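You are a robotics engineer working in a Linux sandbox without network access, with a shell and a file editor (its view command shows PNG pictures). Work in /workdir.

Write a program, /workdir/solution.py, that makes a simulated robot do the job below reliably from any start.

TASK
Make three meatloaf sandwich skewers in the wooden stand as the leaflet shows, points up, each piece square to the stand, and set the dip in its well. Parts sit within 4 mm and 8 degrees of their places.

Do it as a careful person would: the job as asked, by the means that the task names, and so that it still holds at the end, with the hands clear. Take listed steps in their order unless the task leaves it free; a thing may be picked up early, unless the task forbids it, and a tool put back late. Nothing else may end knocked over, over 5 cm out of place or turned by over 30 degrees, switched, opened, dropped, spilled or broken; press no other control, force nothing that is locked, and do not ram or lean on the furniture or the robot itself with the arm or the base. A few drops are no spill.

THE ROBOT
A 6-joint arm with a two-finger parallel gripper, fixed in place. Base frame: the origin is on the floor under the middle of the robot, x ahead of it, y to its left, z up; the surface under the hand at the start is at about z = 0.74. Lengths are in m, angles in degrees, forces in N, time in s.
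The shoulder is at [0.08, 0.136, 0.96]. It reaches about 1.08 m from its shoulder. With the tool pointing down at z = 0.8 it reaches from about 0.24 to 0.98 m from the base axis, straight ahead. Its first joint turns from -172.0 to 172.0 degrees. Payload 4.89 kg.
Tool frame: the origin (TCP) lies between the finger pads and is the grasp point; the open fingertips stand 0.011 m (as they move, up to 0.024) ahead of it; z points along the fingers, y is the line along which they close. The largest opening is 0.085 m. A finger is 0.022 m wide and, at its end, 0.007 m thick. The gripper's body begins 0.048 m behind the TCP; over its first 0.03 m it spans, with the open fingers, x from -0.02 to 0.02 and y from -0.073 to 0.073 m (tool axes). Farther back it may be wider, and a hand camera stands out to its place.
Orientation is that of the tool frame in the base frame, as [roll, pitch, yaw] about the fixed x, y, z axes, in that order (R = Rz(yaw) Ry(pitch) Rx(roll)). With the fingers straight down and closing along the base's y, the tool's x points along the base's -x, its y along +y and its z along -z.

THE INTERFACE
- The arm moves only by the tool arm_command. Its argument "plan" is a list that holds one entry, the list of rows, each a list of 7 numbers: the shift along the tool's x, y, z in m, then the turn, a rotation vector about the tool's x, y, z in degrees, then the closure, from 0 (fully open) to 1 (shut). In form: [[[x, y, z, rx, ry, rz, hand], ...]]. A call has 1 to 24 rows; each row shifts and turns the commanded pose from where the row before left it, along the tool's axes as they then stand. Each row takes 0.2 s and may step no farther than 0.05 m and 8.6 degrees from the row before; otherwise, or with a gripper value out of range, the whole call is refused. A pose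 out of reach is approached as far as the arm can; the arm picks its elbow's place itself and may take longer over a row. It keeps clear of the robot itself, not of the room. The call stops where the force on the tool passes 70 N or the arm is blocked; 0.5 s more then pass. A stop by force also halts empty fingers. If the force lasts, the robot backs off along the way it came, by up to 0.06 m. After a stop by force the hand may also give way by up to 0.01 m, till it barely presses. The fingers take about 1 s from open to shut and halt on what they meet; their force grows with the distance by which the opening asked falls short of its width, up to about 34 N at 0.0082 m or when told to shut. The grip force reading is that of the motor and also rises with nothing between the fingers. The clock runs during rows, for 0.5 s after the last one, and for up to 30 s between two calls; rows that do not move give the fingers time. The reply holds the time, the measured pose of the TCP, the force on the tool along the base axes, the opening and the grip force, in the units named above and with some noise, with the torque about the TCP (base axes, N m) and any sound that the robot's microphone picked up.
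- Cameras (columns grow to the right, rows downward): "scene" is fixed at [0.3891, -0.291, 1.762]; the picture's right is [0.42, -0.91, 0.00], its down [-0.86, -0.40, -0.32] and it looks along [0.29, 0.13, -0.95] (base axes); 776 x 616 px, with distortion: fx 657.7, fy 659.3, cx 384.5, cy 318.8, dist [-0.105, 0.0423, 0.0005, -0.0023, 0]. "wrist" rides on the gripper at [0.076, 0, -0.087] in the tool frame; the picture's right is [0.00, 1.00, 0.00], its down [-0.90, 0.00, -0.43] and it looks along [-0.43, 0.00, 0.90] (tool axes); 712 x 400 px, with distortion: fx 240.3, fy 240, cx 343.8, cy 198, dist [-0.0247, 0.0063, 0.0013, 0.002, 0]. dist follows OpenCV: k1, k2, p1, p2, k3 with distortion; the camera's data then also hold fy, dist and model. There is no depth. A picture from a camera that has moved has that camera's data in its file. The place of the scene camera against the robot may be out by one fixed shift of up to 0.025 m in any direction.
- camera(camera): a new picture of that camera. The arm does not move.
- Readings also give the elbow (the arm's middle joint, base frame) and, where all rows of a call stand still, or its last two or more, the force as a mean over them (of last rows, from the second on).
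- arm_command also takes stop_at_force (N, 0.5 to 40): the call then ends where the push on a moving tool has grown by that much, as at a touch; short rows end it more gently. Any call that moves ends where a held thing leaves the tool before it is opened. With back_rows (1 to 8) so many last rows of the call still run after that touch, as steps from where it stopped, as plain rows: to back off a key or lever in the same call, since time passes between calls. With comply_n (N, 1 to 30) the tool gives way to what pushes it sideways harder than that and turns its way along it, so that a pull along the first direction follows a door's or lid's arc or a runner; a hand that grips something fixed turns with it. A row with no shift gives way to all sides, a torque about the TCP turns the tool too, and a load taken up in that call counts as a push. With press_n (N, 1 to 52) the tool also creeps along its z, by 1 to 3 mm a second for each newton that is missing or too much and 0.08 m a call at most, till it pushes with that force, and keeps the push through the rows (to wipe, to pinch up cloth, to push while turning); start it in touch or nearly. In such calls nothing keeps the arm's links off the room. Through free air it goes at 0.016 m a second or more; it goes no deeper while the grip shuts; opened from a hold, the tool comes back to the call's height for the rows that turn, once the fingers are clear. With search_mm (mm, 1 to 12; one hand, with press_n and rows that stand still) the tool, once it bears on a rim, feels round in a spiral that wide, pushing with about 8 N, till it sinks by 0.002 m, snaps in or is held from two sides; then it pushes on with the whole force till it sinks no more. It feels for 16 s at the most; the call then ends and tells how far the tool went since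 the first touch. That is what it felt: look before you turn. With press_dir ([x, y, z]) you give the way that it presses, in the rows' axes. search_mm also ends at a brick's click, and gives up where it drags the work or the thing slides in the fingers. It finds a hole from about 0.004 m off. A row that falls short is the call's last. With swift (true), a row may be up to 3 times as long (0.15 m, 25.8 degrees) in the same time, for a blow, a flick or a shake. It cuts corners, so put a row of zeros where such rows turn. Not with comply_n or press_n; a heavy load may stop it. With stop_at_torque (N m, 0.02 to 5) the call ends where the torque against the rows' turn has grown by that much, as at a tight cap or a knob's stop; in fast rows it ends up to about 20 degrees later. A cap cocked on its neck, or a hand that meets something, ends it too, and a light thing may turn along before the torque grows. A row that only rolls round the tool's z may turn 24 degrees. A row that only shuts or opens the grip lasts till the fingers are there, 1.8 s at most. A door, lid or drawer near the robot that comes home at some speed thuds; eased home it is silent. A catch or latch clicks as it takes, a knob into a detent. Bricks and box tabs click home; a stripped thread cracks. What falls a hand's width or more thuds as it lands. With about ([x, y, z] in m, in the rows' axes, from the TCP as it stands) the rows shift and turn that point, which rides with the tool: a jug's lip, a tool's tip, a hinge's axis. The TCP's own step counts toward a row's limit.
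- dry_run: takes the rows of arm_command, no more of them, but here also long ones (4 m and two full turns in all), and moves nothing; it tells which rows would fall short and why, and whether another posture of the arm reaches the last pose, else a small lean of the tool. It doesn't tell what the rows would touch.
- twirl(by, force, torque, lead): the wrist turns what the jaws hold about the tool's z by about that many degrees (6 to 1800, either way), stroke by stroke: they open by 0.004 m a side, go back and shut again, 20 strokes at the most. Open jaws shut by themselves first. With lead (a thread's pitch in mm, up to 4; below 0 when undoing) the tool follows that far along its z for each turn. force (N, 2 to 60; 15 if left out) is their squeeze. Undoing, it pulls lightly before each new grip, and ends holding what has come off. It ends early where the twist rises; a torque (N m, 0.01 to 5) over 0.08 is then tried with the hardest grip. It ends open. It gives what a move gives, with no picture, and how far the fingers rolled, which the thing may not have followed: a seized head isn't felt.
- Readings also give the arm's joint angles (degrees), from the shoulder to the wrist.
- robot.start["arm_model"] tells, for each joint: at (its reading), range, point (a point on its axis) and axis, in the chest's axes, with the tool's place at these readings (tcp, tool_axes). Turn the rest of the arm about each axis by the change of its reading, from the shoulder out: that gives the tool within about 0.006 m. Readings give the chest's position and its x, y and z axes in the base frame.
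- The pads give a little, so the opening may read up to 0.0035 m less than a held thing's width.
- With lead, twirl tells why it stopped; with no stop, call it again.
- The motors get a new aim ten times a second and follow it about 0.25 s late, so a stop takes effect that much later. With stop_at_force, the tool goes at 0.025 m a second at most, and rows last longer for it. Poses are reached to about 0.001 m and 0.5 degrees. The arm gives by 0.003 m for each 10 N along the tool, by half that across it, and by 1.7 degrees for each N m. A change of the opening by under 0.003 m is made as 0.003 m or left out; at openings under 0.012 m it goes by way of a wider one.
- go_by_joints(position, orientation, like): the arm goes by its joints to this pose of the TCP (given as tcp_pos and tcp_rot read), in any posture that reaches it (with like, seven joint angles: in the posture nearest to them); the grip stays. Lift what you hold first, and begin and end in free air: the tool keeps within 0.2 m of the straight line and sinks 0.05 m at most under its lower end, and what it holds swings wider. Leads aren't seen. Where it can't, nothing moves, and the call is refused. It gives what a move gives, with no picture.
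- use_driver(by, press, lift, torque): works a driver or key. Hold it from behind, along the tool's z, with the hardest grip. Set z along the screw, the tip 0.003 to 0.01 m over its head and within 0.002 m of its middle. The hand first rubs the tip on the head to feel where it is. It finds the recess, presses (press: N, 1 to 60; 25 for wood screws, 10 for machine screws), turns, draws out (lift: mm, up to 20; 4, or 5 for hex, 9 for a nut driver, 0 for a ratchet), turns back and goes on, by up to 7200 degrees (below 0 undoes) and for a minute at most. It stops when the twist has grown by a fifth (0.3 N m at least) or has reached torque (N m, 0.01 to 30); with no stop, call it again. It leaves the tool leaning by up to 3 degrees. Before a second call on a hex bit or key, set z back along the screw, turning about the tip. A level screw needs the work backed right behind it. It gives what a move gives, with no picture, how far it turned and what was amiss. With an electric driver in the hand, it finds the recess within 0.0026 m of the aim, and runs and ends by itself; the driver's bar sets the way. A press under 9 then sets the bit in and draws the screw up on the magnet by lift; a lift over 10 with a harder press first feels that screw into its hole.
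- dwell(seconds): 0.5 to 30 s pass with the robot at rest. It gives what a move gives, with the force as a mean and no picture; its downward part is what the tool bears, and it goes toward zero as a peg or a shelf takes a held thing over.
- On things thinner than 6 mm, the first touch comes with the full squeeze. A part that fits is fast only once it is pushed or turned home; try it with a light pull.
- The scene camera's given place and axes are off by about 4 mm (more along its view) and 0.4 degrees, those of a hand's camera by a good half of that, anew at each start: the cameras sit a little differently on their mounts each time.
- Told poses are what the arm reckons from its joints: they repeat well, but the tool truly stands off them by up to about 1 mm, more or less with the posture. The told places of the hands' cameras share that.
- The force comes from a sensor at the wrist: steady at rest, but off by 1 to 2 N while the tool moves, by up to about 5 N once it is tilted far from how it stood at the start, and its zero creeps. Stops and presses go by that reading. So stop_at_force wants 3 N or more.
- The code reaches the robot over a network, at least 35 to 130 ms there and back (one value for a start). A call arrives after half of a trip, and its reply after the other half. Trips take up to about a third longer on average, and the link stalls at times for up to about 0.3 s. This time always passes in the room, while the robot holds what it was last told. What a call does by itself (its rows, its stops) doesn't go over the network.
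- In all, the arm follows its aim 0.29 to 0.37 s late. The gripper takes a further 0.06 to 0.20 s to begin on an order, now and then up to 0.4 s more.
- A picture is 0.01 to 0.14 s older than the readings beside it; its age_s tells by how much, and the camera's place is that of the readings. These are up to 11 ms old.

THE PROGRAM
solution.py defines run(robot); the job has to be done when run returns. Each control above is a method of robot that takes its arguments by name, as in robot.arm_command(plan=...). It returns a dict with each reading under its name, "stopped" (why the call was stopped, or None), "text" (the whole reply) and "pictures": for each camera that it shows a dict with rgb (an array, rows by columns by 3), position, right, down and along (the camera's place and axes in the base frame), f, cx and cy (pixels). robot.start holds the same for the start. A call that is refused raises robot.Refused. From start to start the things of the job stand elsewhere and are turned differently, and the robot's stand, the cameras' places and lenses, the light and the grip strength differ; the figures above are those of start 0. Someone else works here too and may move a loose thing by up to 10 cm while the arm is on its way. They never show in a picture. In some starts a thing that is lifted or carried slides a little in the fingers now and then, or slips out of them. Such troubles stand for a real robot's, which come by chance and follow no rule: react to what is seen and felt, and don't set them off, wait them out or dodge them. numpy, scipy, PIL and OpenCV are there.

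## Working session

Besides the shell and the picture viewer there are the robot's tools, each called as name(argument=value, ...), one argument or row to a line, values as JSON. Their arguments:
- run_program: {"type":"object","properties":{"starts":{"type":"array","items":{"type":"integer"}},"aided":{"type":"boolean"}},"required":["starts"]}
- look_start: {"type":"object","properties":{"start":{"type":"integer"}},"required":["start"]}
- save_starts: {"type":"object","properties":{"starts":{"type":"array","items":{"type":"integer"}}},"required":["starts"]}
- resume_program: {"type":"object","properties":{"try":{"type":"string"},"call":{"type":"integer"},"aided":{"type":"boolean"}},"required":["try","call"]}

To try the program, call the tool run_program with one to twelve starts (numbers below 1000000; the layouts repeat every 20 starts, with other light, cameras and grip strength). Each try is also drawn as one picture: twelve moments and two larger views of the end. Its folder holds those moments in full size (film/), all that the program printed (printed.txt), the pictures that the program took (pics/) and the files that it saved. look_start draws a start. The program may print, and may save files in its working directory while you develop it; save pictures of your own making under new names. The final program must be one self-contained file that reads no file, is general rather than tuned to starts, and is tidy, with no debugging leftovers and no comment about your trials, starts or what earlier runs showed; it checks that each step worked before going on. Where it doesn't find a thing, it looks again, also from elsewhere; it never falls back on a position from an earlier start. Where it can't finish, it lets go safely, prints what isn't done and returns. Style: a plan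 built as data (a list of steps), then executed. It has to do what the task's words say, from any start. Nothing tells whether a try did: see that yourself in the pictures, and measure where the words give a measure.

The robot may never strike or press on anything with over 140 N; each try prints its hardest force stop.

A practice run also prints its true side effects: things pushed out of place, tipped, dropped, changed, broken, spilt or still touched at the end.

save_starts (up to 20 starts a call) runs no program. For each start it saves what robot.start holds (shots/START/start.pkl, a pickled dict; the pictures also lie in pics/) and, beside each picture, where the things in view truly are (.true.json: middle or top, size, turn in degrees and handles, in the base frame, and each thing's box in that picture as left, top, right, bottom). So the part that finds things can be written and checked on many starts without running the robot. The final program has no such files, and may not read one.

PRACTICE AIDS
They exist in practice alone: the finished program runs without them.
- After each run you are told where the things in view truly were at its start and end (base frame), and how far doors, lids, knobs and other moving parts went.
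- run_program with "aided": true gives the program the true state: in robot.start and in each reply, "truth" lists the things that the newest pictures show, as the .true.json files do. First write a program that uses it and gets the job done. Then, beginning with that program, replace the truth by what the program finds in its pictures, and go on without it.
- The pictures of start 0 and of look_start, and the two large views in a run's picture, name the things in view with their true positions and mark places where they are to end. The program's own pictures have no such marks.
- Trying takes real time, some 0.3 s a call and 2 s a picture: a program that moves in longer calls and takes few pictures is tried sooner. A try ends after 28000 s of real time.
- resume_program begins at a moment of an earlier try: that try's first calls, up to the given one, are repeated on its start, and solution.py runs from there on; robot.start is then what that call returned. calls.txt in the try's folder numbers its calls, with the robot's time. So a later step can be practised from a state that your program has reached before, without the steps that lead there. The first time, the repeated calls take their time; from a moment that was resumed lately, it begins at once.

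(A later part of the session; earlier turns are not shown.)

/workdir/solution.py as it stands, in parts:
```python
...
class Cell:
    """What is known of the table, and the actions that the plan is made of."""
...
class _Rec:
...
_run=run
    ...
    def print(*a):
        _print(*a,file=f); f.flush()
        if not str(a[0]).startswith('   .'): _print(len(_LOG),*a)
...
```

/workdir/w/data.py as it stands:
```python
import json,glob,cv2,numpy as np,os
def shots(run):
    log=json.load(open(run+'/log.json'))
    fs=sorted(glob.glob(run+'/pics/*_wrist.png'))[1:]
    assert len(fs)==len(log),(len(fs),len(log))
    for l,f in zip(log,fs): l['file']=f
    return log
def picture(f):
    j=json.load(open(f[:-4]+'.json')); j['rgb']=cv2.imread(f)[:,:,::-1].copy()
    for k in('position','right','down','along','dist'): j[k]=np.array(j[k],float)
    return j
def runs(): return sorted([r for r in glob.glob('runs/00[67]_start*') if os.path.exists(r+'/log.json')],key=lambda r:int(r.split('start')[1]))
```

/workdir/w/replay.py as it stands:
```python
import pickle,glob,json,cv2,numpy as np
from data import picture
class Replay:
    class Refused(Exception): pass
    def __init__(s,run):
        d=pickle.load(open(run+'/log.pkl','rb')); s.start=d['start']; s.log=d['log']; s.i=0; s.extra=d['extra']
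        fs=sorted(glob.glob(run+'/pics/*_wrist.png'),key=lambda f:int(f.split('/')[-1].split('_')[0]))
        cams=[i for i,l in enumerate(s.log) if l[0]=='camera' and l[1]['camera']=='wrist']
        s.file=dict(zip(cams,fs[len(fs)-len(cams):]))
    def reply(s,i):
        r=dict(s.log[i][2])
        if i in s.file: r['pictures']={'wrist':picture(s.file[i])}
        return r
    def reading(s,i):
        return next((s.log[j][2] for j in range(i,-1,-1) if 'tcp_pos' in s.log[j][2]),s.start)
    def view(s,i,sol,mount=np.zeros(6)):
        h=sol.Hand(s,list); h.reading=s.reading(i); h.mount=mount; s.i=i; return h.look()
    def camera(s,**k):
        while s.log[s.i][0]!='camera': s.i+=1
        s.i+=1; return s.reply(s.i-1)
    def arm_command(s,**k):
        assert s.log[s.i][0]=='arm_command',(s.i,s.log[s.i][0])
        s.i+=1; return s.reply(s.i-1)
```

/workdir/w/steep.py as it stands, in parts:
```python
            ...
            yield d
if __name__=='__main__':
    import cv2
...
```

View /workdir/runs/029_start65/film.png

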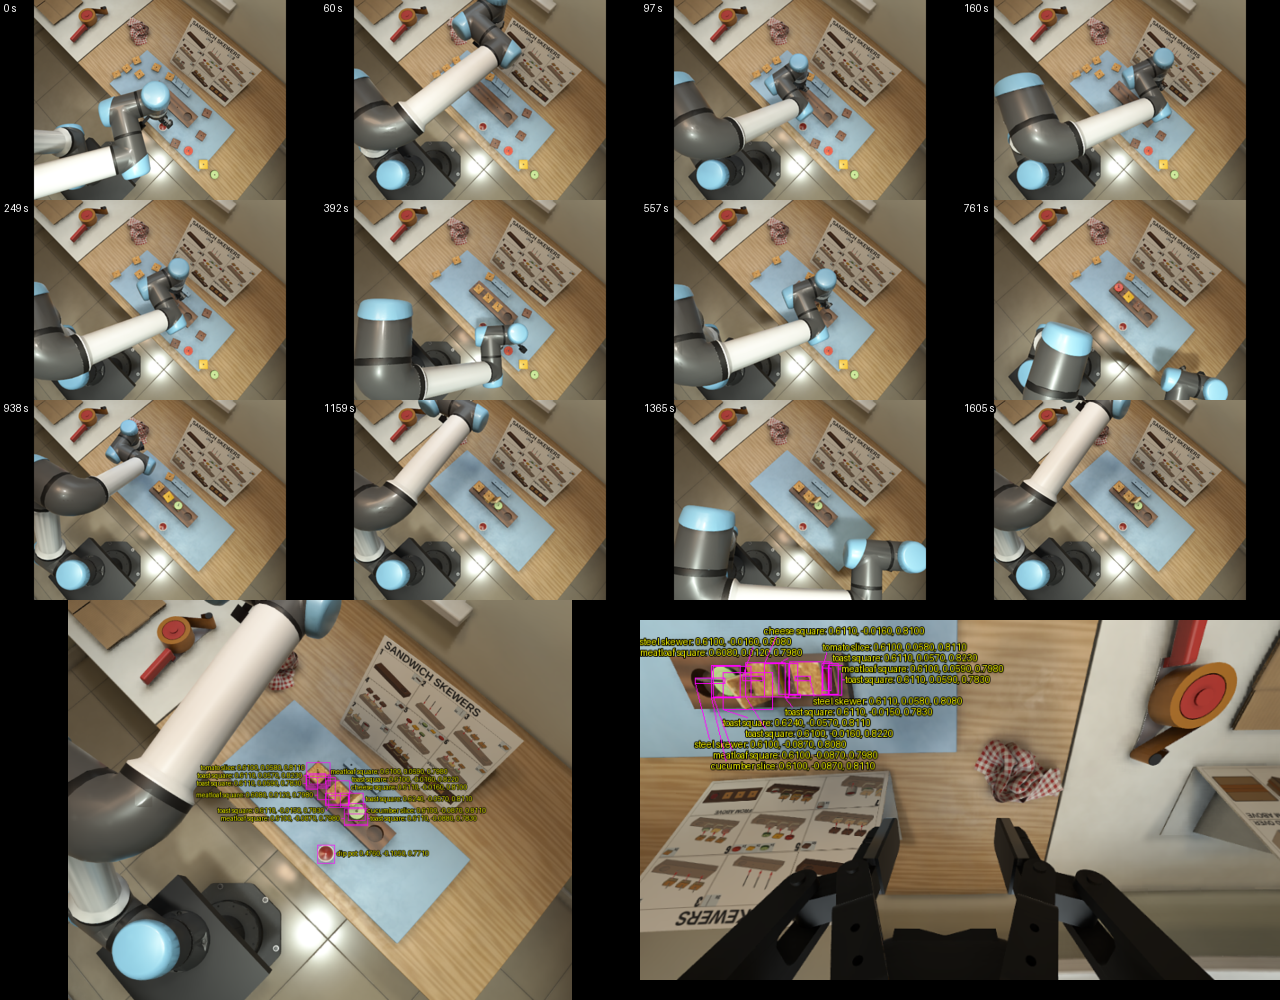

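```bash
cd /workdir && cat w/show.py; cat w/track.py; awk '/STAGED meatloaf/,/STAGED cucumber/' runs/029_start65/full.txt | cut -c1-170 | grep -v "grip\|release" | head -50
```

```text
import sys,pickle,numpy as np
r=sys.argv[1]; a,b=int(sys.argv[2]),int(sys.argv[3]); name=sys.argv[4] if len(sys.argv)>4 else None
sys.path.insert(0,'w')
from replay import Replay
R=Replay(r)
for i in range(a,min(b+1,len(R.log))):
    n,k,v=R.log[i]
    if n=='arm_command': print(i,len(k['plan'][0]),'rows ask %.1f'%((1-k['plan'][0][-1][6])*85),{x:y for x,y in k.items() if x!='plan'},v['clock'],v['tcp_pos'],v['force'],v['width'],v['finger_force'],(v['stopped'] or '')[:70],{x:v[x] for x in v if 'sound' in x and v[x]})
    else: print(i,n,R.file.get(i,'').split('/')[-1],[(t['name'][:6],t['centre'],t['size'],t['yaw'],t.get('tilt')) for t in v.get('truth',[]) if name and name in t['name']])
import sys; sys.path.insert(0,'w')
from replay import *
r,name,a,b=sys.argv[1],sys.argv[2],int(sys.argv[3]),int(sys.argv[4])
R=Replay(r); last=None
for i in range(a,min(b,len(R.log))):
    T=sorted((tuple(t['centre']),t.get('tilt')) for t in R.log[i][2].get('truth',[]) if name in t['name'])
    new=[t for t in T if last is None or all(np.linalg.norm(np.subtract(t[0],l[0]))>.002 for l in last)]
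    if new: print(i,new); last=T if last is None or len(T)>=len(last) else last+new
STAGED meatloaf L1 P1 [-8 -3 20] tilt 28
   . 366 STEP thread meatloaf on skewer 2 as layer 2 459.1
   . 373 fit_stand [ 0.375   0.125  -0.1125] 0.69
   . 373 shaft [ 0.4 -0.4] [-1.2032  2.2345] [0.4155 0.409  0.3415] [0.4189 0.4093 0.3467]
   . 390 look_everywhere 10 []
   . 395 take meatloaf [ 0.4607 -0.2127  0.768 ] yaw 19.0 tilt 0.0 heading 19.0 lean 0.0 open 57.0 merit 5.9
   . 399 lies_as_known (array([ 0.0625, -0.0625,  0.    ]), array([0.7436]))
   . 404 load meatloaf [ 0.0026  0.     10.3061] [-0.4844  0.5     0.0008] 5.3
   . 406 load meatloaf [-0.4817  0.5    10.3069] [ 0.5312 -0.2812 -0.0009] 4.7
   . 411 load meatloaf [ 0.0495  0.2188 10.306 ] [-0.1875 -0.625   0.0003] 5.0
   . 415 load meatloaf [-0.138  -0.4063 10.3063] [-0.4844  0.25    0.0008] 5.7
   . 424 fit_stand [0.0938 0.0625 0.0656] 0.68
   . 424 fit_stacked meatloaf [ 0.3187 -0.1219 -0.6281] 0.0234375 0.6 [104.7534  71.6919  55.3296] 0.02
   . 424 STEP thread meatloaf on skewer 3 as layer 2 545.9
   . 430 fit_stand [ 0.5    0.25  -0.225] 0.66
   . 430 shaft [ 0.8 -0.4] [-0.6875  0.    ] [0.3818 0.4134 0.2464] [0.3902 0.4171 0.2642]
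   . 434 take meatloaf [ 0.6018 -0.0544  0.8016] yaw 83.8 tilt 33.2 heading 84.7 lean 20.0 open 57.0 merit 1.8
   . 438 lies_as_known (array([ 0.2188, -0.4063, -0.    ]), array([0.5679]))
   . 443 load meatloaf [-5.5279 -0.     15.5135] [-0.9259 -0.      0.3342] 6.2
   . 445 load meatloaf [-6.4539 -0.     15.8477] None 5.2
thread meatloaf on skewer 3 as layer 2: the meatloaf has shifted in the fingers
   . 445 lay_as meatloaf [ 0.5039 -0.0241  0.7594] 89.99999999999999 0.0
   . 450 stopped stopped in row 13: the force on the tool changed by as much  [0.6, -1.6, 0.0] [ 0.5038 -0.0359  0.7814] 0.0437 6.2
   . 452 STEP thread meatloaf on skewer 3 as layer 2 590.2
   . 459 fit_stand [ 0.4375  0.625  -0.075 ] 0.66
   . 459 shaft [0.4 0. ] [-0.1719  0.    ] [0.3879 0.426  0.3621] [0.3898 0.4317 0.3654]
   . 463 take meatloaf [ 0.5038 -0.0249  0.7677] yaw 0.2 tilt 0.0 heading 0.2 lean 0.0 open 57.0 merit 6.0
   . 467 lies_as_known (array([-0.2188, -0.0312,  0.    ]), array([0.7258]))
   . 472 load meatloaf [ 0.2742 -0.     10.5328] [ 0.0625  0.25   -0.0001] 4.7
   . 474 load meatloaf [ 0.3367  0.25   10.5327] [ 0.    -0.125 -0.   ] 4.5
   . 479 load meatloaf [ 0.3367  0.125  10.5327] [-0.4687 -0.2187  0.0008] 5.0
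   . 483 load meatloaf [-0.1321 -0.0937 10.5336] [-0.0312  0.0938  0.0001] 4.6
   . 492 fit_stand [ 0.375   0.625  -0.2062] 0.69
   . 492 fit_stacked meatloaf [ 0.3    -0.675  -0.9375] -1.40625 0.59 [119.5571  81.6191  62.6113] 0.02
   . 492 STEP thread tomato on skewer 1 as layer 3 646.4
   . 498 fit_stand [0.25   1.     0.0562] 0.72
   . 498 shaft [0.  0.4] [-1.3751  2.0626] [0.3755 0.3    0.3406] [0.3986 0.3377 0.3654]
   . 502 take tomato [ 0.4818 -0.2896  0.7613] yaw 0.0 tilt 0.0 heading -9.0 lean 0.0 open 58.0 merit 6.0
   . 506 lies_as_known (array([0.5312, 0.0312, 0.    ]), array([0.705]))
   . 511 load tomato [ 0.6109  0.     14.9015] [-0.4687  0.4375 -0.0025] 2.1
   . 513 load tomato [ 0.1422  0.4375 14.899 ] [0.1562 0.     0.0008] 0.8
   . 514 load tomato [ 0.1422  0.4375 14.899 ] [ 0.125  -0.      0.0007] 0.8
   . 516 load tomato [ 0.2672  0.4375 14.8997] [0.     0.0937 0.    ] 0.8
   . 518 load tomato [ 0.2672  0.4375 14.8997] [ 0.0625 -0.3125  0.0003] 1.0
   . 520 load tomato [ 0.2672  0.4375 14.8997] [ 0.25   -0.3125  0.0013] 0.8
   . 522 load tomato [ 0.2672  0.4375 14.8997] [ 0.875  -0.3438  0.0046] 1.4
   . 523 load tomato [ 0.2672  0.4375 14.8997] [ 0.875  -0.3125  0.0046] 1.4
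   . 525 load tomato [ 1.1422  0.125  14.9043] [-0.375  -0.1875 -0.002 ] 0.9
   . 527 load tomato [ 1.1422  0.125  14.9043] [-0.25    0.1562 -0.0013] 1.3
   . 529 load tomato [ 1.1422  0.125  14.9043] [-0.0937 -0.0625 -0.0005] 0.7
```

```bash
cd /workdir && python3 w/track.py runs/029_start65 meatloaf 360 1158; echo; python3 w/track.py runs/029_start68 meatloaf 370 1600;  echo; python3 w/track.py runs/029_start67 meatloaf 310 765; cat w/replay.py
```

```text
360 [((0.461, -0.213, 0.76), 0), ((0.602, -0.058, 0.795), 28), ((0.61, 0.056, 0.798), 0)]
404 [((0.461, -0.213, 0.792), 0)]
406 [((0.461, -0.212, 0.814), 0)]
407 [((0.516, -0.011, 0.813), 0)]
408 [((0.516, -0.012, 0.885), 0)]
409 [((0.609, -0.012, 0.884), 0)]
411 [((0.609, -0.012, 0.871), 0)]
412 [((0.608, -0.012, 0.862), 0)]
413 [((0.609, -0.012, 0.854), 0)]
415 [((0.61, -0.015, 0.803), 0)]
416 [((0.61, -0.015, 0.799), 1)]
440 [((0.609, -0.013, 0.799), 1)]
443 [((0.603, -0.041, 0.821), 30), ((0.609, -0.011, 0.829), 14)]
445 [((0.603, -0.041, 0.891), 30), ((0.608, 0.019, 0.807), 155)]
446 [((0.505, -0.025, 0.894), 4)]
447 [((0.504, -0.025, 0.791), 4)]
448 [((0.504, -0.025, 0.774), 4)]
449 [((0.504, -0.025, 0.761), 2)]
472 [((0.504, -0.025, 0.792), 0)]
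474 [((0.504, -0.025, 0.814), 0)]
475 [((0.515, -0.086, 0.814), 0)]
476 [((0.515, -0.086, 0.885), 0)]
477 [((0.61, -0.086, 0.885), 0)]
479 [((0.609, -0.087, 0.872), 0)]
480 [((0.61, -0.087, 0.863), 0)]
481 [((0.609, -0.087, 0.854), 0)]
483 [((0.61, -0.087, 0.803), 0)]
484 [((0.61, -0.087, 0.799), 0)]
530 [((0.608, 0.014, 0.806), 158)]
531 [((0.608, 0.013, 0.796), 149)]
570 [((0.608, 0.012, 0.798), 177)]

370 [((0.532, -0.573, 0.755), 15), ((0.611, -0.092, 0.798), 0), ((0.613, -0.209, 0.796), 30)]
415 [((0.532, -0.581, 0.786), 15)]
417 [((0.533, -0.582, 0.811), 15)]
418 [((0.514, -0.384, 0.811), 0)]
419 [((0.515, -0.163, 0.811), 1)]
420 [((0.515, -0.163, 0.885), 1)]
421 [((0.609, -0.163, 0.884), 0)]
423 [((0.609, -0.164, 0.871), 1)]
424 [((0.609, -0.164, 0.863), 1)]
425 [((0.609, -0.164, 0.854), 1)]
427 [((0.61, -0.165, 0.803), 1)]
428 [((0.61, -0.165, 0.799), 1)]
454 [((0.61, -0.156, 0.824), 16), ((0.611, -0.088, 0.798), 0), ((0.614, -0.193, 0.822), 34)]
456 [((0.614, -0.193, 0.894), 34), ((0.624, -0.133, 0.806), 159)]
457 [((0.504, -0.148, 0.896), 3)]
458 [((0.504, -0.148, 0.792), 3)]
459 [((0.504, -0.147, 0.774), 3)]
460 [((0.504, -0.148, 0.761), 1)]
494 [((0.504, -0.148, 0.791), 0)]
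496 [((0.504, -0.148, 0.814), 0)]
497 [((0.515, -0.239, 0.813), 0)]
498 [((0.516, -0.24, 0.884), 0)]
499 [((0.608, -0.239, 0.885), 0)]
501 [((0.608, -0.239, 0.872), 0)]
502 [((0.608, -0.24, 0.869), 0)]
503 [((0.608, -0.239, 0.9), 0)]
504 [((0.504, -0.315, 0.9), 0)]
505 [((0.505, -0.315, 0.791), 0)]
506 [((0.505, -0.315, 0.774), 0)]
507 [((0.505, -0.315, 0.76), 0)]
548 [((0.504, -0.315, 0.814), 0)]
549 [((0.518, -0.234, 0.814), 0)]
550 [((0.518, -0.234, 0.886), 0)]
551 [((0.608, -0.234, 0.885), 0)]
553 [((0.608, -0.235, 0.872), 0)]
554 [((0.608, -0.234, 0.864), 0)]
555 [((0.607, -0.234, 0.854), 0)]
557 [((0.612, -0.232, 0.804), 0)]
558 [((0.612, -0.232, 0.8), 0)]
559 [((0.612, -0.232, 0.798), 0)]
1165 [((0.623, -0.133, 0.798), 180)]
1475 [((0.612, -0.069, 0.798), 0), ((0.613, -0.215, 0.798), 0), ((0.624, -0.114, 0.798), 180)]

310 [((0.586, -0.099, 0.76), 0), ((0.717, 0.012, 0.795), 34), ((0.826, -0.156, 0.76), 0)]
355 [((0.586, -0.099, 0.792), 0)]
357 [((0.586, -0.099, 0.804), 0)]
358 [((0.615, 0.058, 0.804), 0)]
359 [((0.615, 0.057, 0.886), 0)]
360 [((0.711, 0.058, 0.886), 0)]
362 [((0.71, 0.058, 0.872), 0)]
363 [((0.71, 0.059, 0.864), 0)]
364 [((0.71, 0.059, 0.854), 0)]
366 [((0.71, 0.057, 0.804), 0)]
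367 [((0.71, 0.057, 0.799), 0)]
394 [((0.826, -0.157, 0.791), 0)]
396 [((0.826, -0.157, 0.805), 0)]
397 [((0.805, -0.015, 0.804), 0)]
398 [((0.806, -0.016, 0.885), 0)]
399 [((0.707, -0.016, 0.885), 0)]
401 [((0.707, -0.016, 0.872), 0)]
402 [((0.707, -0.015, 0.864), 0)]
403 [((0.707, -0.015, 0.854), 0)]
405 [((0.709, -0.015, 0.814), 0), ((0.717, 0.011, 0.798), 0)]
406 [((0.709, -0.017, 0.813), 11)]
418 [((0.714, -0.019, 0.813), 8)]
import pickle,glob,json,cv2,numpy as np
from data import picture
class Replay:
    class Refused(Exception): pass
    def __init__(s,run):
        d=pickle.load(open(run+'/log.pkl','rb')); s.start=d['start']; s.log=d['log']; s.i=0; s.extra=d['extra']
        fs=sorted(glob.glob(run+'/pics/*_wrist.png'),key=lambda f:int(f.split('/')[-1].split('_')[0]))
        cams=[i for i,l in enumerate(s.log) if l[0]=='camera' and l[1]['camera']=='wrist']
        s.file=dict(zip(cams,fs[len(fs)-len(cams):]))
    def reply(s,i):
        r=dict(s.log[i][2])
        if i in s.file: r['pictures']={'wrist':picture(s.file[i])}
        return r
    def reading(s,i):
        return next((s.log[j][2] for j in range(i,-1,-1) if 'tcp_pos' in s.log[j][2]),s.start)
    def view(s,i,sol,mount=np.zeros(6)):
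        h=sol.Hand(s,list); h.reading=s.reading(i); h.mount=mount; s.i=i; return h.look()
    def camera(s,**k):
        while s.log[s.i][0]!='camera': s.i+=1
        s.i+=1; return s.reply(s.i-1)
    def arm_command(s,**k):
        assert s.log[s.i][0]=='arm_command',(s.i,s.log[s.i][0])
        s.i+=1; return s.reply(s.i-1)
```

```bash
cd /workdir && awk '/STAGED toast/,0' runs/029_start65/full.txt | cut -c1-170 | grep -v "grip\|release\|shaft\|fit_stand" | head -50; echo ------; awk '/STAGED tomato/,/STAGED toast/' runs/029_start68/full.txt | cut -c1-170 | grep -v "release\|shaft\|fit_stand" | head -90
```

```text
STAGED toast L3 P2 [14 -2 36] tilt 61
   . 776 STEP thread toast on skewer 3 as layer 4 1017.9
   . 800 look_everywhere 3 []
thread toast on skewer 3 as layer 4: the toast is not where it was
   . 828 look_everywhere 3 []
   . 828 STEP thread toast on skewer 3 as layer 4 1084.6
thread toast on skewer 3 as layer 4: the toast is not where it was
   . 845 STEP thread toast on skewer 3 as layer 4 1115.6
thread toast on skewer 3 as layer 4: the toast is not where it was
   . 878 look_everywhere 1 ['toast']
   . 899 look_everywhere 1 ['toast']
   . 919 look_everywhere 1 ['toast']
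   . 924 fit_stacked toast [-1.2375  3.1875 -1.3875] -34.59375 0.5 [163.9727 169.7656 108.4233] 0.2
   . 930 fit_stacked toast [-0.4312  1.0313 -0.7687] -32.53125 0.43 [127.8623 133.7441  83.4434] 0.22
   . 930 STEP thread toast on skewer 3 as layer 4 1241.2
   . 963 look_everywhere 1 ['toast']
   . 984 look_everywhere 1 ['toast']
   . 1004 look_everywhere 2 ['toast']
   . 1021 upright 0.87 [34. -8. 32.]
   . 1021 upright 0.76 [  13.7963 -101.5933    8.    ]
   . 1021 upright 0.67 [ 4.9139 14.1371 86.4453]
   . 1021 upright 0.63 [ 12.7405 -35.895   71.25  ]
   . 1021 upright 0.61 [-29.9468  26.4947   8.    ]
   . 1032 upended [15.6338  1.5192 24.8093] 74 0.38
   . 1042 upended [   5.6819 -112.7062   22.3093] 66 0.16
   . 1052 upended [14.4369  4.3939 21.3093] 68 0.42
   . 1062 upended [  8.8458 -14.3104  29.7468] 62 0.46
thread toast on skewer 3 as layer 4: the toast is not where it was
   . 1089 look_everywhere 5 []
   . 1089 STEP thread toast on skewer 3 as layer 4 1497.8
thread toast on skewer 3 as layer 4: the toast is not where it was
   . 1123 look_everywhere 3 []
   . 1123 STEP thread toast on skewer 3 as layer 4 1547.5
thread toast on skewer 3 as layer 4: the toast is not where it was
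   . 1157 look_everywhere 4 []
NOT DONE thread toast on skewer 3 as layer 4
------
STAGED tomato L2 P0 [-9 -3 24] tilt 70
   . 597 STEP thread tomato on skewer 1 as layer 3 807.7
   . 621 look_everywhere 7 ['tomato']
   . 642 look_everywhere 7 ['tomato']
   . 662 look_everywhere 8 ['tomato']
   . 679 upright 0.84 [-28.  -6.  32.]
   . 679 upright 0.65 [ 13.7757 -40.4988  59.9   ]
   . 679 upright 0.64 [  13.179  -103.1617    8.    ]
   . 690 upended [-9.6236 -3.1301 24.0416] 70 0.46
   . 700 upended [  1.1587 -24.1176  44.9104] 75 0.43
   . 710 upended [   6.5971 -110.8616   17.4967] 60 0.17
thread tomato on skewer 1 as layer 3: the tomato is not where it was
   . 737 look_everywhere 7 ['tomato']
   . 758 look_everywhere 7 ['tomato']
   . 778 look_everywhere 8 ['tomato']
   . 783 fit_stacked tomato [-0.6563  1.5187 -1.1438] 0.0 0.45 [131.0039  95.0088  74.8574] 0.26
   . 789 fit_stacked tomato [-3.3562 -2.3625 -0.2438] 0.0 0.35 [146.0771 106.6797  83.3867] 0.27
   . 789 STEP thread tomato on skewer 1 as layer 3 1106.6
   . 812 look_everywhere 7 ['tomato']
   . 833 look_everywhere 8 ['tomato']
   . 853 look_everywhere 9 ['tomato']
   . 870 upright 0.84 [-28.  -6.  32.]
   . 870 upright 0.67 [-12.2222 -40.8264  59.9   ]
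   . 870 upright 0.61 [  15.179  -103.1637    8.    ]
   . 881 upended [-9.6313 -2.9543 22.9713] 70 0.46
   . 891 upended [ -1.6373 -26.8785  49.051 ] 73 0.4
   . 901 upended [  -0.1392 -114.8124   19.7936] 59 0.17
thread tomato on skewer 1 as layer 3: the tomato is not where it was
   . 928 look_everywhere 7 ['tomato']
   . 949 look_everywhere 7 ['tomato']
   . 969 look_everywhere 8 ['tomato']
   . 974 fit_stacked tomato [-0.6375  1.125  -1.425 ] 0.0 0.45 [145.7222 106.9082  84.6152] 0.27
   . 980 fit_stacked tomato [-3.2625 -2.3344 -0.3469] 0.0 0.37 [156.6997 113.166   88.7979] 0.26
   . 980 STEP thread tomato on skewer 1 as layer 3 1442.0
   . 1003 look_everywhere 7 ['tomato']
   . 1024 look_everywhere 7 ['tomato']
   . 1044 look_everywhere 7 ['tomato']
   . 1061 upright 0.85 [-28.  -6.  32.]
   . 1061 upright 0.74 [-14.2725 -36.8519  59.9   ]
   . 1061 upright 0.67 [  13.181  -101.1617    8.    ]
   . 1072 upended [-9.4361 -3.0716 23.2291] 70 0.46
   . 1082 upended [  0.2338 -24.109   48.0686] 61 0.4
   . 1092 upended [  -0.3219 -107.1551    4.799 ] 30 0.24
   . 1092 take tomato [ 0.6018 -0.1982  0.8002] yaw 93.5 tilt 69.8 heading 85.9 lean 65.0 open 58.0 merit -6.3
   . 1100 grip tomato 44.1 0.0445 0.3 [0.8, 1.2, 0.7]
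   . 1102 lay_as tomato [ 0.5048 -0.1449  0.7637] -89.99999999999999 19.966369251511434
thread tomato on skewer 1 as layer 3: the tomato slipped out of the fingers
   . 1124 look_everywhere 8 []
   . 1124 STEP thread tomato on skewer 1 as layer 3 1679.6
   . 1135 take tomato [ 0.5106 -0.1574  0.7616] yaw 0.0 tilt 0.0 heading -42.0 lean 0.0 open 58.0 merit 5.8
   . 1139 lies_as_known (array([-0.0313,  0.    ,  0.    ]), array([0.6998]))
   . 1143 grip tomato 44.1 0.0431 1.6 [0.3, 0.3, 0.9]
   . 1144 load tomato [-0.3499  0.     15.0129] [-0.125   0.1875 -0.    ] 1.6
   . 1146 load tomato [-0.4749  0.1875 15.0129] [-0.125 -0.125 -0.   ] 1.1
   . 1147 load tomato [-0.4749  0.1875 15.0129] [-0.125  -0.0625 -0.    ] 1.1
   . 1149 load tomato [-0.5999  0.125  15.0129] [-0.0937  0.0937  0.    ] 0.6
   . 1150 stopped stopped in row 8: the held thing left the tool; the commande [0.4, -0.7, -0.9] [ 0.516  -0.0859  0.8209] 0.0431 0.8
   . 1151 load tomato [-0.5999  0.125  15.0129] [0.9375 0.3125 0.    ] 0.8
   . 1153 load tomato [-0.5999  0.125  15.0129] [0.8125 0.4375 0.    ] 1.2
   . 1155 load tomato [-0.5999  0.125  15.0129] [ 1.4375  0.25   -0.    ] 1.5
   . 1157 load tomato [-0.5999  0.125  15.0129] [0.9375 0.25   0.    ] 1.2
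   . 1158 load tomato [-0.5999  0.125  15.0129] [ 0.875   0.1875 -0.    ] 1.2
   . 1160 load tomato [ 0.2751  0.3125 15.0129] [0.25   0.0625 0.    ] 1.1
   . 1162 load tomato [ 0.2751  0.3125 15.0129] [ 0.3125  0.3125 -0.    ] 1.6
   . 1164 load tomato [ 0.2751  0.3125 15.0129] [ 0.125   0.1875 -0.    ] 1.0
   . 1165 load tomato [ 0.2751  0.3125 15.0129] [0.2188 0.2187 0.    ] 1.0
   . 1174 fit_stacked tomato [ 0.0375 -1.2094  0.7125] 0.0 0.63 [220.1992  77.7979  48.8574] 0.02
   . 1174 STEP thread cheese on skewer 2 as layer 3 1740.5
   . 1184 take cheese [ 0.7017 -0.6512  0.7492] yaw 63.0 tilt 0.0 heading -27.0 lean 0.0 open 59.0 merit 4.3
   . 1188 lies_as_known (array([-0.125 , -0.3125,  0.    ]), array([0.645]))
   . 1192 grip cheese 44.9 0.0464 5.1 [0.5, -0.3, -0.2]
   . 1193 load cheese [-7.8502 -0.     14.216 ] [-0.75   -0.1875 -0.0013] 5.1
   . 1195 load cheese [-8.6002 -0.1875 14.2146] [-0.0625  0.0625 -0.0001] 5.3
   . 1200 load cheese [-8.6627 -0.125  14.2145] [ 0.875  -0.1563  0.0015] 4.7
   . 1204 load cheese [-7.7877 -0.2813 14.2161] [-0.5625 -0.1875 -0.001 ] 5.2
   . 1213 fit_stacked cheese [-0.9938 -3.      1.4813] -4.6875 0.59 [212.0293 173.7427  53.291 ] 0.01
   . 1213 STEP thread cucumber on skewer 3 as layer 3 1798.8
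   . 1223 take cucumber [ 0.7046 -0.5095  0.7615] yaw 0.0 tilt 0.0 heading -12.0 lean 0.0 open 56.0 merit 6.0
   . 1227 lies_as_known (array([ 0.125 , -0.1406,  0.    ]), array([0.7011]))
   . 1230 stopped stopped in row 2: the held thing left the tool; the commande [0.4, 0.6, -0.7] [ 0.7047 -0.5097  0.7747] 0.0424 0.2
   . 1231 grip cucumber 42.0 0.0428 0.6 [0.7, 0.4, -0.3]
   . 1232 load cucumber [ 0.1022  0.     13.1806] [-0.0937  0.0625 -0.0002] 0.6
   . 1234 load cucumber [ 0.0085  0.0625 13.1805] [-0.25   -0.0625 -0.0004] 0.4
   . 1235 load cucumber [ 0.0085  0.0625 13.1805] [-0.25   -0.0625 -0.0004] 0.4
   . 1237 load cucumber [-0.2415 -0.     13.18  ] [ 0.0625 -0.125   0.0001] 0.6
   . 1239 load cucumber [-0.2415 -0.     13.18  ] [0.625  0.375  0.0011] 0.3
   . 1241 load cucumber [-0.2415 -0.     13.18  ] [0.7187 0.7812 0.0013] 0.8
   . 1243 load cucumber [-0.2415 -0.     13.18  ] [1.0469 0.5625 0.0018] 0.5
   . 1244 load cucumber [-0.2415 -0.     13.18  ] [1.0312 0.5625 0.0018] 0.5
   . 1246 load cucumber [ 0.7897  0.5625 13.1818] [-0.25   -0.0625 -0.0004] 0.9
```

```bash
cd /workdir && cat src/d_things.py
```

```text
# --------------------------------------------------------------------------- the loose things

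@dataclass
class Sighting:
    """The hole of a piece in one view, with the look of the face round it."""
    view: View
    point: np.ndarray
    colour: np.ndarray
    uneven: float
    mottle: float


def ground_in_view(view, z, step):
    """A level grid under the camera, and where the view on it is steep enough to judge."""
    height = view.position[2] - z
    grid = plane_grid(at_height(view.position, z), (1.25 * height,) * 2, step)
    good = view.sees(grid) & (np.linalg.norm(grid - at_height(view.position, z), axis=-1) < 1.25 * height)
    rows, columns = np.flatnonzero(good.any(1)), np.flatnonzero(good.any(0))
    return grid[rows[0]:rows[-1] + 1, columns[0]:columns[-1] + 1]


def face_look(view, top):
    """The colour of a piece's face, how its hue changes round the hole, and how mottled it is."""
    colours = view.colours(top + np.stack([circle(radius, 32) for radius in (0.009, 0.0115, 0.014)], 1))
    colour = np.median(colours, (0, 1))
    changes = np.linalg.norm(hue_of(colours).mean(1) - hue_of(colour), axis=-1)
    uneven = np.percentile(changes, 85) - 0.3 * saturation(colour) ** 2
    green = np.log(colours[..., 1] + 8.0)
    mottle = np.median(np.abs(green - (np.roll(green, 2, 0) + np.roll(green, -2, 0)) / 2))
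    return colour, uneven, mottle


def saturation(colour):
    return float(np.linalg.norm(hue_of(colour)))


def hue_miss(colour, kind, cast=0.0):
    """The distance of a colour's hue from those of a kind; where red or green is clipped, it may truly be brighter."""
    boosts = (plane_grid(np.array([0.3, 0.3, 0.0]), (0.3, 0.3), 0.1) * (colour > 250)).reshape(-1, 3)
    pale, deep = np.array(kind.hues)
    hues = hue_of(colour * np.exp(boosts)) - cast - pale
    share = np.clip(hues @ (deep - pale) / np.sum((deep - pale) ** 2), 0, 1)
    return float(np.min(np.linalg.norm(hues - share[:, None] * (deep - pale), axis=1) + 0.1 * boosts.max(1)))


def looks_like(colour, kind, cast):
    return hue_miss(colour, kind, cast) < 0.08 + 0.11 * saturation(colour)


def colour_cast(views, board):
    """The tint of light and camera, read off the board."""
    grid = plane_grid(np.zeros(3), board.size[:2] / 2, 0.01) @ board.axes.T + board.top
    colours = np.vstack([view.colours(grid)[view.sees(grid)] for view in views])
    return np.median(hue_of(colours[blueness(colours) > 0.9]), 0) - BOARD_HUE


def spot_foods(view, board_z):
    """Pierced pieces in one view: a dark dot in an evenly coloured face."""
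    found = []
    for dot in find_dots(view, ground_in_view(view, board_z + 0.012, 0.001), FOOD_HOLE):
        colour, uneven, mottle = face_look(view, dot)
        if uneven < 0.35 and min(hue_miss(colour, kind) for kind in FOODS) < 0.25:
            dot = centre_dot(view, dot, FOOD_HOLE)
            if dot is not None:
                found.append(Sighting(view, dot, colour, uneven, mottle))
    return found


def match_holes(sightings, board_z):
    """Group sightings of the same hole; gives (point, sightings) for each hole."""
    def agrees(sighting, point):
        gap = np.linalg.norm(sighting.view.slide(sighting.point, point) - point)
        return gap < 0.008 * np.linalg.norm(point - sighting.view.position)

    groups = []
    for index, a in enumerate(sightings):
        for b in sightings[:index]:
            apart = unit(a.point - a.view.position) @ unit(b.point - b.view.position) < np.cos(np.radians(12))
            if a.view is not b.view and apart and flat_distance(a.point, b.point) < 0.08:
                point, _ = triangulate([(a.view, a.point), (b.view, b.point)])
                if -0.008 < point[2] - board_z < 0.075 and agrees(a, point):
                    group = [s for s in sightings if agrees(s, point)]
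                    groups.append(group)
    holes, used = [], set()
    for group in sorted(groups, key=len, reverse=True):
        if len(group) > 1 and not used & set(map(id, group)):
            used |= set(map(id, group))
            holes.append((triangulate([(s.view, s.point) for s in group])[0], group))
    return holes


def outline(shape):
    """Points on the upper edge of a kind or a block, in runs of four, and the outward direction at each."""
    if shape.is_round:
        outward = circle(1.0, 48)
        return (outward * shape.size / 2).reshape(-1, 4, 3), outward.reshape(-1, 4, 3)
    outward = np.repeat(circle(1.0, 4), 12, 0)
    lengthwise = np.cross(UP, outward) * np.tile(np.linspace(-0.42, 0.42, 12), 4)[:, None]
    return ((outward / 2 + lengthwise) * shape.size).reshape(-1, 4, 3), outward.reshape(-1, 4, 3)


def edge_support(views, shape, tops, axes):
    """How well the pictures show the edges of a kind or a block, from 0 to 1, for each of a stack of poses."""
    rim, outward = outline(shape)
    rim, outward = (np.einsum("nij,rkj->nrki", axes, v) for v in (rim - 0.0004 * outward, outward))
    total = weights = 0.0
    for view in views:
        from_behind = ((view.position - tops) * axes[:, :, 2]).sum(-1)[:, None, None, None] < -shape.size[2] / 2
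        normal = axes[:, None, None, :, 2] * np.where(from_behind, -1, 1)
        upper = rim + tops[:, None, None] + normal * (from_behind * shape.size[2] - 0.0004)
        sight = unit(upper - view.position)
        across = unit(np.cross(np.cross(normal, outward), sight))
        across *= 0.9 * np.linalg.norm(tops[0] - view.position) / view.focal[0]
        facing = np.clip(-(sight * outward).sum(-1).mean(-1) / 0.15, 0, 1)
        for points, weight in ((upper, 1 - 0.6 * facing), (upper - normal * (shape.size[2] - 0.0008), 0.6 * facing)):
            jump = np.log((view.colours(points + across) + 8.0) / (view.colours(points - across) + 8.0))
            jump = np.linalg.norm(jump.mean(2), axis=-1)
            weight = weight * view.sees(points).all(-1)
            total = total + (weight * jump / (jump + 0.25)).sum(-1)
            weights = weights + weight.sum(-1)
    return total / np.maximum(weights, 1e-6)


def leaning_axes(rows):
    """Axes for rows of (yaw, lean about x, lean about y), in degrees."""
    lean = Rotation.from_rotvec(np.column_stack([rows[:, 1:], np.zeros(len(rows))]), degrees=True)
    return (lean * Rotation.from_euler("z", rows[:, :1], degrees=True)).as_matrix()


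def level_axes(yaws):
    return Rotation.from_euler("z", yaws[:, None], degrees=True).as_matrix()


def fit_piece(views, kind, top, may_lie_flat):
    """The pose of a piece whose hole is at top, and the support that its edges give."""
    def score(rows):
        return edge_support(views, kind, np.tile(top, (len(rows), 1)), leaning_axes(rows))

    yaws = [0.0] if kind.is_round else np.arange(0.0, 90.0, 4.0)
    spin = 0.0 if kind.is_round else 2.0
    rows = np.array([(yaw, 0, 0) for yaw in yaws])
    flat = climb(score, rows[score(rows).argmax()], (spin, 0, 0), 5)
    leans = [lean[:2] for tilt in (8, 15, 22, 29, 37, 46) for lean in circle(tilt, 2 + tilt // 2)]
    rows = np.array([(yaw, *lean) for yaw in yaws for lean in leans])
    fits = [climb(score, row, (spin, 3, 3), 8) for row in rows[np.argsort(-score(rows))[:3]]]
    leaning = max(fits, key=lambda fit: fit[1])
    is_flat = may_lie_flat and (np.hypot(*leaning[0][1:]) < 8 or leaning[1] < 1.1 * flat[1])
    row, support = flat if is_flat else leaning
    return Block.of(kind, top, leaning_axes(row[None])[0]), support


def readings_of(top, group, rests, cast):
    """For each kind that a hole's face may belong to, the merit of that reading and the piece."""
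    colour = max((sighting.colour for sighting in group), key=saturation)
    nearest = sorted((sighting.view for sighting in group), key=lambda view: np.linalg.norm(view.position - top))[:3]
    readings = {}
    for kind in FOODS:
        if looks_like(colour, kind, cast):
            may_lie_flat = min(abs(top[2] - kind.height - z) for z in rests) < 0.003
            piece, support = fit_piece(nearest, kind, top, may_lie_flat)
            hovers = piece.tilt < 5 and not may_lie_flat
            readings[kind] = support - hue_miss(colour, kind, cast) - 0.1 * hovers, piece
            piece.merit=readings[kind][0]; piece.colour=colour; piece.all=readings #DBG
    return readings


def find_foods(views, board, stand, cast, wanted, expected):
    """The loose pieces that at least two of the views show; in doubt they are taken for the expected kinds."""
    board_z = board.top[2]
    rests = board_z, board_z - BOARD_THICKNESS, stand.top[2]
    holes = [readings_of(top, group, rests, cast)
             for top, group in match_holes([s for view in views for s in spot_foods(view, board_z)], board_z)
             if wanted(top) and min(s.uneven for s in group) < 0.06 and np.median([s.mottle for s in group]) < 0.1]
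    seats = [(kind, 0.2) for kind in expected] + [(kind, 0.35) for kind in FOODS for _ in holes]
    gains = np.array([[hole[kind][0] - least if kind in hole else 0.0 for kind, least in seats] for hole in holes])
    gains = gains.reshape(len(holes), len(seats)).clip(0)
    return [holes[i][seats[j][0]][1] for i, j in zip(*optimize.linear_sum_assignment(-gains)) if gains[i, j] > 0]


def rim_support(views, tops, axes):
    """How well the pictures show the pot's white rim, from 0 to 1, for each of a stack of poses."""
    outward = np.einsum("nij,kj->nki", axes, circle(1.0, 32))
    total = weights = 0.0
    for view in views:
        reach = max(0.0028, 2.2 * np.linalg.norm(tops[0] - view.position) / view.focal[0])
        rings = (tops[:, None] + outward * (DIP_RIM + k * reach) for k in (-1, 0, 1))
        inner, rim, outer = (np.log(view.colours(ring) + 8.0) for ring in rings)
        step_in = (rim - inner)[..., 1:].mean(-1).clip(0)
        step_out = (rim - outer).max(-1).clip(0)
        seen = view.sees(tops[:, None] + outward * DIP_RIM)
        total = total + (seen * (0.6 * step_in / (step_in + 0.4) + 0.4 * step_out / (step_out + 0.2))).sum(-1)
        weights = weights + seen.sum(-1)
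    return total / np.maximum(weights, 24)


def fit_pot(views, guess):
    """The pose of the pot whose rim is near a guess, and the support that the rim gives."""
    def score(rows):
        return rim_support(views, rows[:, :3], leaning_axes(np.column_stack([np.zeros(len(rows)), rows[:, 3:]])))

    fits = []
    for lean in (np.zeros(3), *circle(18.0, 6)):
        rows = np.array([(*point, *lean[:2]) for dz in np.arange(-0.012, 0.013, 0.004)
                         for point in plane_grid(guess + UP * dz, (0.012, 0.012), 0.002).reshape(-1, 3)])
        fits.append(climb(score, rows[score(rows).argmax()], (0.001, 0.001, 0.002, 5, 5)))
    row, support = max(fits, key=lambda fit: fit[1])
    if np.hypot(*row[3:]) < 6:
        row, support = climb(score, (*row[:3], 0, 0), (0.0005, 0.0005, 0.0005, 0, 0), 6)
    return Block.of(DIP, row[:3], leaning_axes(np.array([[0, *row[3:]]]))[0]), support


def find_pot(views, board, foods):
    """The pot as a red disc inside a white rim; None if the views do not show it."""
    step = 0.002
    rim_z = board.top[2] + DIP.height - 0.004
    guesses = []
    for view in views:
        grid = ground_in_view(view, rim_z - 0.006, step)
        red = np.clip((hue_of(view.colours(grid))[..., 0] - 0.5) / 0.3, 0, 1) * view.sees(grid)
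        red = ndimage.gaussian_filter(red, 0.008 / step) * (board.beside(grid) < BOARD_MARGIN)
        for index in peaks(red, 0.3, 15):
            if all(flat_distance(view.slide(grid[index], food.top), food.top) > 0.02 for food in foods):
                guesses.append((red[index], grid[index]))
    best, pot, tried = 0.42, None, []
    for _, guess in sorted(guesses, key=lambda guess: -guess[0]):
        if len(tried) < 10 and best < 0.55 and all(flat_distance(guess, other) > 0.02 for other in tried):
            tried.append(guess)
            guess = at_height(np.mean([g for _, g in guesses if flat_distance(g, guess) < 0.02], 0), rim_z)
            showing = [view for view in views if view.sees(guess + circle(0.02, 8)).all()]
            showing = sorted(showing, key=lambda view: np.linalg.norm(view.position - guess))[:3]
            if len(showing) > 1:
                thing, support = fit_pot(showing, guess)
                if support > best:
                    best, pot = support, thing
    return pot


def fit_stand(views, guess, reach):
    """The stand placed by its edges, within reach of a guess; None if the views show no such edges."""
    def axes_of(rows):
        return guess.axes @ level_axes(rows[:, 2])

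    def score(rows):
        return edge_support(views, guess, guess.top + rows[:, :2] @ guess.axes[:, :2].T, axes_of(rows))

    shifts = plane_grid(np.zeros(3), (reach, reach), 0.001).reshape(-1, 3)
    rows = np.array([(x, y, yaw) for x, y, _ in shifts for yaw in np.arange(-300 * reach, 301 * reach, 0.3)])
    row, support = climb(score, rows[score(rows).argmax()], (0.0005, 0.0005, 0.15), 8)
    dbg('fit_stand', row * [1000, 1000, 1], round(support, 2))
    return Block(guess.point(*row[:2]), axes_of(row[None])[0], STAND_SIZE) if support > 0.3 else None


def sight_top(view, thing, reach):
    """Where one view puts the middle of a thing's top, within reach and in the plane of that top; else None."""
    if thing.kind is not DIP:
        return centre_dot(view, thing.top, FOOD_HOLE, thing.axes, reach)

    def score(shifts):
        return rim_support([view], thing.top + shifts @ thing.axes[:, :2].T, np.tile(thing.axes, (len(shifts), 1, 1)))

    shifts = plane_grid(np.zeros(3), (reach, reach), 0.001).reshape(-1, 3)[:, :2]
    shift, support = climb(score, shifts[score(shifts).argmax()], (0.0005, 0.0005), 6)
    dbg('rim', round(support, 2))
    return thing.top + thing.axes[:, :2] @ shift if support > 0.35 else None


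def lies_as_known(view, thing):
    """Whether a view shows a thing where it is thought to be, and turned that way."""
    top = sight_top(view, thing, 0.004)
    dbg('lies_as_known', None if top is None else (thing.local(top) * 1000, thing.kind is DIP or edge_support([view], thing.kind, top[None], thing.axes[None])))
    if top is None or np.linalg.norm(top - thing.top) > 0.0025:
        return False
    return thing.is_round or edge_support([view], thing.kind, top[None], thing.axes[None])[0] > 0.25


def fit_stacked(views, kind, top, cast):
    """The pose of a level piece on a skewer, with its top near a point; None if there is no such piece."""
    def score(rows):
        return edge_support(views, kind, rows[:, :3], level_axes(rows[:, 3]))

    yaws = [0.0] if kind.is_round else np.arange(-45.0, 45.0, 3.0)
    points = plane_grid(top, (0.0036, 0.0036), 0.0012).reshape(-1, 3)
    rows = np.array([(*point, yaw) for point in points for yaw in yaws])
    row, support = climb(score, rows[score(rows).argmax()], (0.0006, 0.0006, 0.0006, 0.0 if kind.is_round else 1.5))
    colour = max((face_look(view, row[:3])[0] for view in views), key=saturation)
    dbg('fit_stacked', kind.name, (row[:3] - top) * 1000, row[3], round(support, 2), colour, round(hue_miss(colour, kind, cast), 2))
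    return Block.of(kind, row[:3], turn("z", row[3])) if support > 0.3 and looks_like(colour, kind, cast) else None
```

```bash
cd /workdir && cat > w/cellat.py <<'E'
"""replay a dev run up to a call, giving the live Cell (the code must follow the same calls)"""
import sys,importlib.util,os,io,contextlib,numpy as np
sys.path.insert(0,'w')
from replay import Replay
class Stop(BaseException): pass
def cell_at(run,call,cache=True):
    import pickle
    spec=importlib.util.spec_from_file_location('rs',run+'/solution.py'); m=importlib.util.module_from_spec(spec); sys.modules['rs']=m; spec.loader.exec_module(m)
    R=Replay(run); cells=[]; init=m.Cell.__init__
    def ini(s,r): init(s,r); cells.append(s)
    m.Cell.__init__=ini; m.dbg=lambda *a:None; m.print=lambda *a:None
    calls=sorted(call if isinstance(call,(list,tuple)) else [call]); out={}
    rep=R.reply
    def snap():
        c=cells[0]; f=lambda b:(b.top.copy(),b.axes.copy(),b.size,b.is_round,b.kind and b.kind.name)
        return dict(stand=f(c.stand),board=f(c.board),rack=f(c.rack),things=[f(b) for b in c.things],stacks=[[f(b) for b in s] for s in c.stacks],mount=c.hand.mount,cast=c.cast,shafts=list(c.shafts))
    def reply(i):
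        while calls and i>=calls[0]: out[calls.pop(0)]=snap()
        if not calls: raise Stop
        return rep(i)
    R.reply=reply
    try: m._run(R)
    except Stop: pass
    pickle.dump(out,open(run+'/snaps.pkl','wb'))
    return out
if __name__=='__main__':
    o=cell_at(sys.argv[1],[int(x) for x in sys.argv[2:]])
    np.set_printoptions(precision=0,suppress=True)
    for k,s in o.items():
        t,a=s['stand'][:2]
        print(k,[(b[4],(b[0]-t)@a*1e3,round(np.degrees(np.arccos(b[1][2,2])))) for b in s['things']])
E
(timeout 560 python3 w/cellat.py runs/029_start65 800 811 828 845 861 919 1004 1072 1089 1106 1123 > w/o65.txt 2>&1 &) ; timeout 560 python3 w/cellat.py runs/029_start67 340 418 444 478 512 656 672 2>&1 | tail; sleep 100; cat w/o65.txt
```

```text
  print(k,[(b[4],(b[0]-t)@a*1e3,round(np.degrees(np.arccos(b[1][2,2])))) for b in s['things']])
340 [('cheese', array([ -37., -212.,  -14.]), 0), ('meatloaf', array([ 115., -101.,   -8.]), 0), ('meatloaf', array([-124.,  -44.,   -8.]), 0), ('tomato', array([ -92., -110.,  -14.]), 0), ('dip', array([-115., -298.,   14.]), 0), ('toast', array([-109.,  124.,  -10.]), 0), ('toast', array([131., 341., -10.]), 0), ('toast', array([111., 153., -10.]), 0), ('cucumber', array([  15., -400.,  -26.]), 0)]
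418 [('toast', array([131., 341., -10.]), 0), ('cheese', array([ -37., -212.,  -14.]), 0), ('meatloaf', array([ 7., 72., 26.]), 29), ('toast', array([111., 153., -11.]), 0), ('toast', array([-110.,  124.,  -10.]), 0), ('cucumber', array([  14., -401.,  -26.]), 0), ('meatloaf', array([-20.,  71.,  20.]), 52), ('dip', array([-116., -299.,   13.]), 0), ('tomato', array([ -92., -110.,  -14.]), 0)]
444 [('toast', array([131., 341., -10.]), 0), ('cheese', array([ -37., -212.,  -14.]), 0), ('toast', array([111., 153., -11.]), 0), ('cucumber', array([  14., -401.,  -26.]), 0), ('dip', array([-116., -299.,   13.]), 0), ('tomato', array([ -92., -110.,  -14.]), 0), ('toast', array([-109.,  124.,  -10.]), 0)]
478 [('toast', array([131., 341., -10.]), 0), ('cheese', array([ -37., -212.,  -14.]), 0), ('toast', array([-110.,  124.,  -10.]), 0), ('cucumber', array([  15., -401.,  -27.]), 0), ('tomato', array([ -92., -110.,  -14.]), 0), ('dip', array([-116., -299.,   13.]), 0), ('toast', array([111., 153.,  -9.]), 0)]
Traceback (most recent call last):
  File "/workdir/w/cellat.py", line 31, in <module>
    print(k,[(b[4],(b[0]-t)@a*1e3,round(np.degrees(np.arccos(b[1][2,2])))) for b in s['things']])
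                                  ~~~~~^^^^^^^^^^^^^^^^^^^^^^^^^^^^^^^^^^
ValueError: cannot convert float NaN to integer
800 [('toast', array([20., -9.,  4.]), 13), ('toast', array([ -7., -40., -30.]), 55), ('dip', array([-134.,  -50.,   14.]), 0)]
811 [('dip', array([-134.,  -50.,   14.]), 0)]
828 [('toast', array([20., -9.,  3.]), 13), ('toast', array([ -7., -40., -29.]), 49), ('dip', array([-134.,  -50.,   14.]), 0)]
845 [('dip', array([-134.,  -50.,   14.]), 0), ('toast', array([  9., 130., -32.]), 46)]
861 [('dip', array([-134.,  -50.,   14.]), 0)]
919 [('dip', array([-134.,  -50.,   15.]), 0)]
1004 [('meatloaf', array([ 241., -155.,   45.]), 49), ('dip', array([-134.,  -50.,   14.]), 0)]
1072 [('dip', array([-134.,  -50.,   14.]), 0)]
1089 [('toast', array([ -5.,  59., -20.]), 55), ('toast', array([ -6.,  70., -28.]), 49), ('toast', array([20., -9.,  4.]), 13), ('toast', array([ -7., -40., -30.]), 51), ('dip', array([-134.,  -50.,   14.]), 0)]
1106 [('dip', array([-134.,  -50.,   14.]), 0)]
1123 [('toast', array([ -6.,  61., -21.]), 0), ('toast', array([13.,  9., 45.]), 46), ('dip', array([-134.,  -50.,   14.]), 0)]
```

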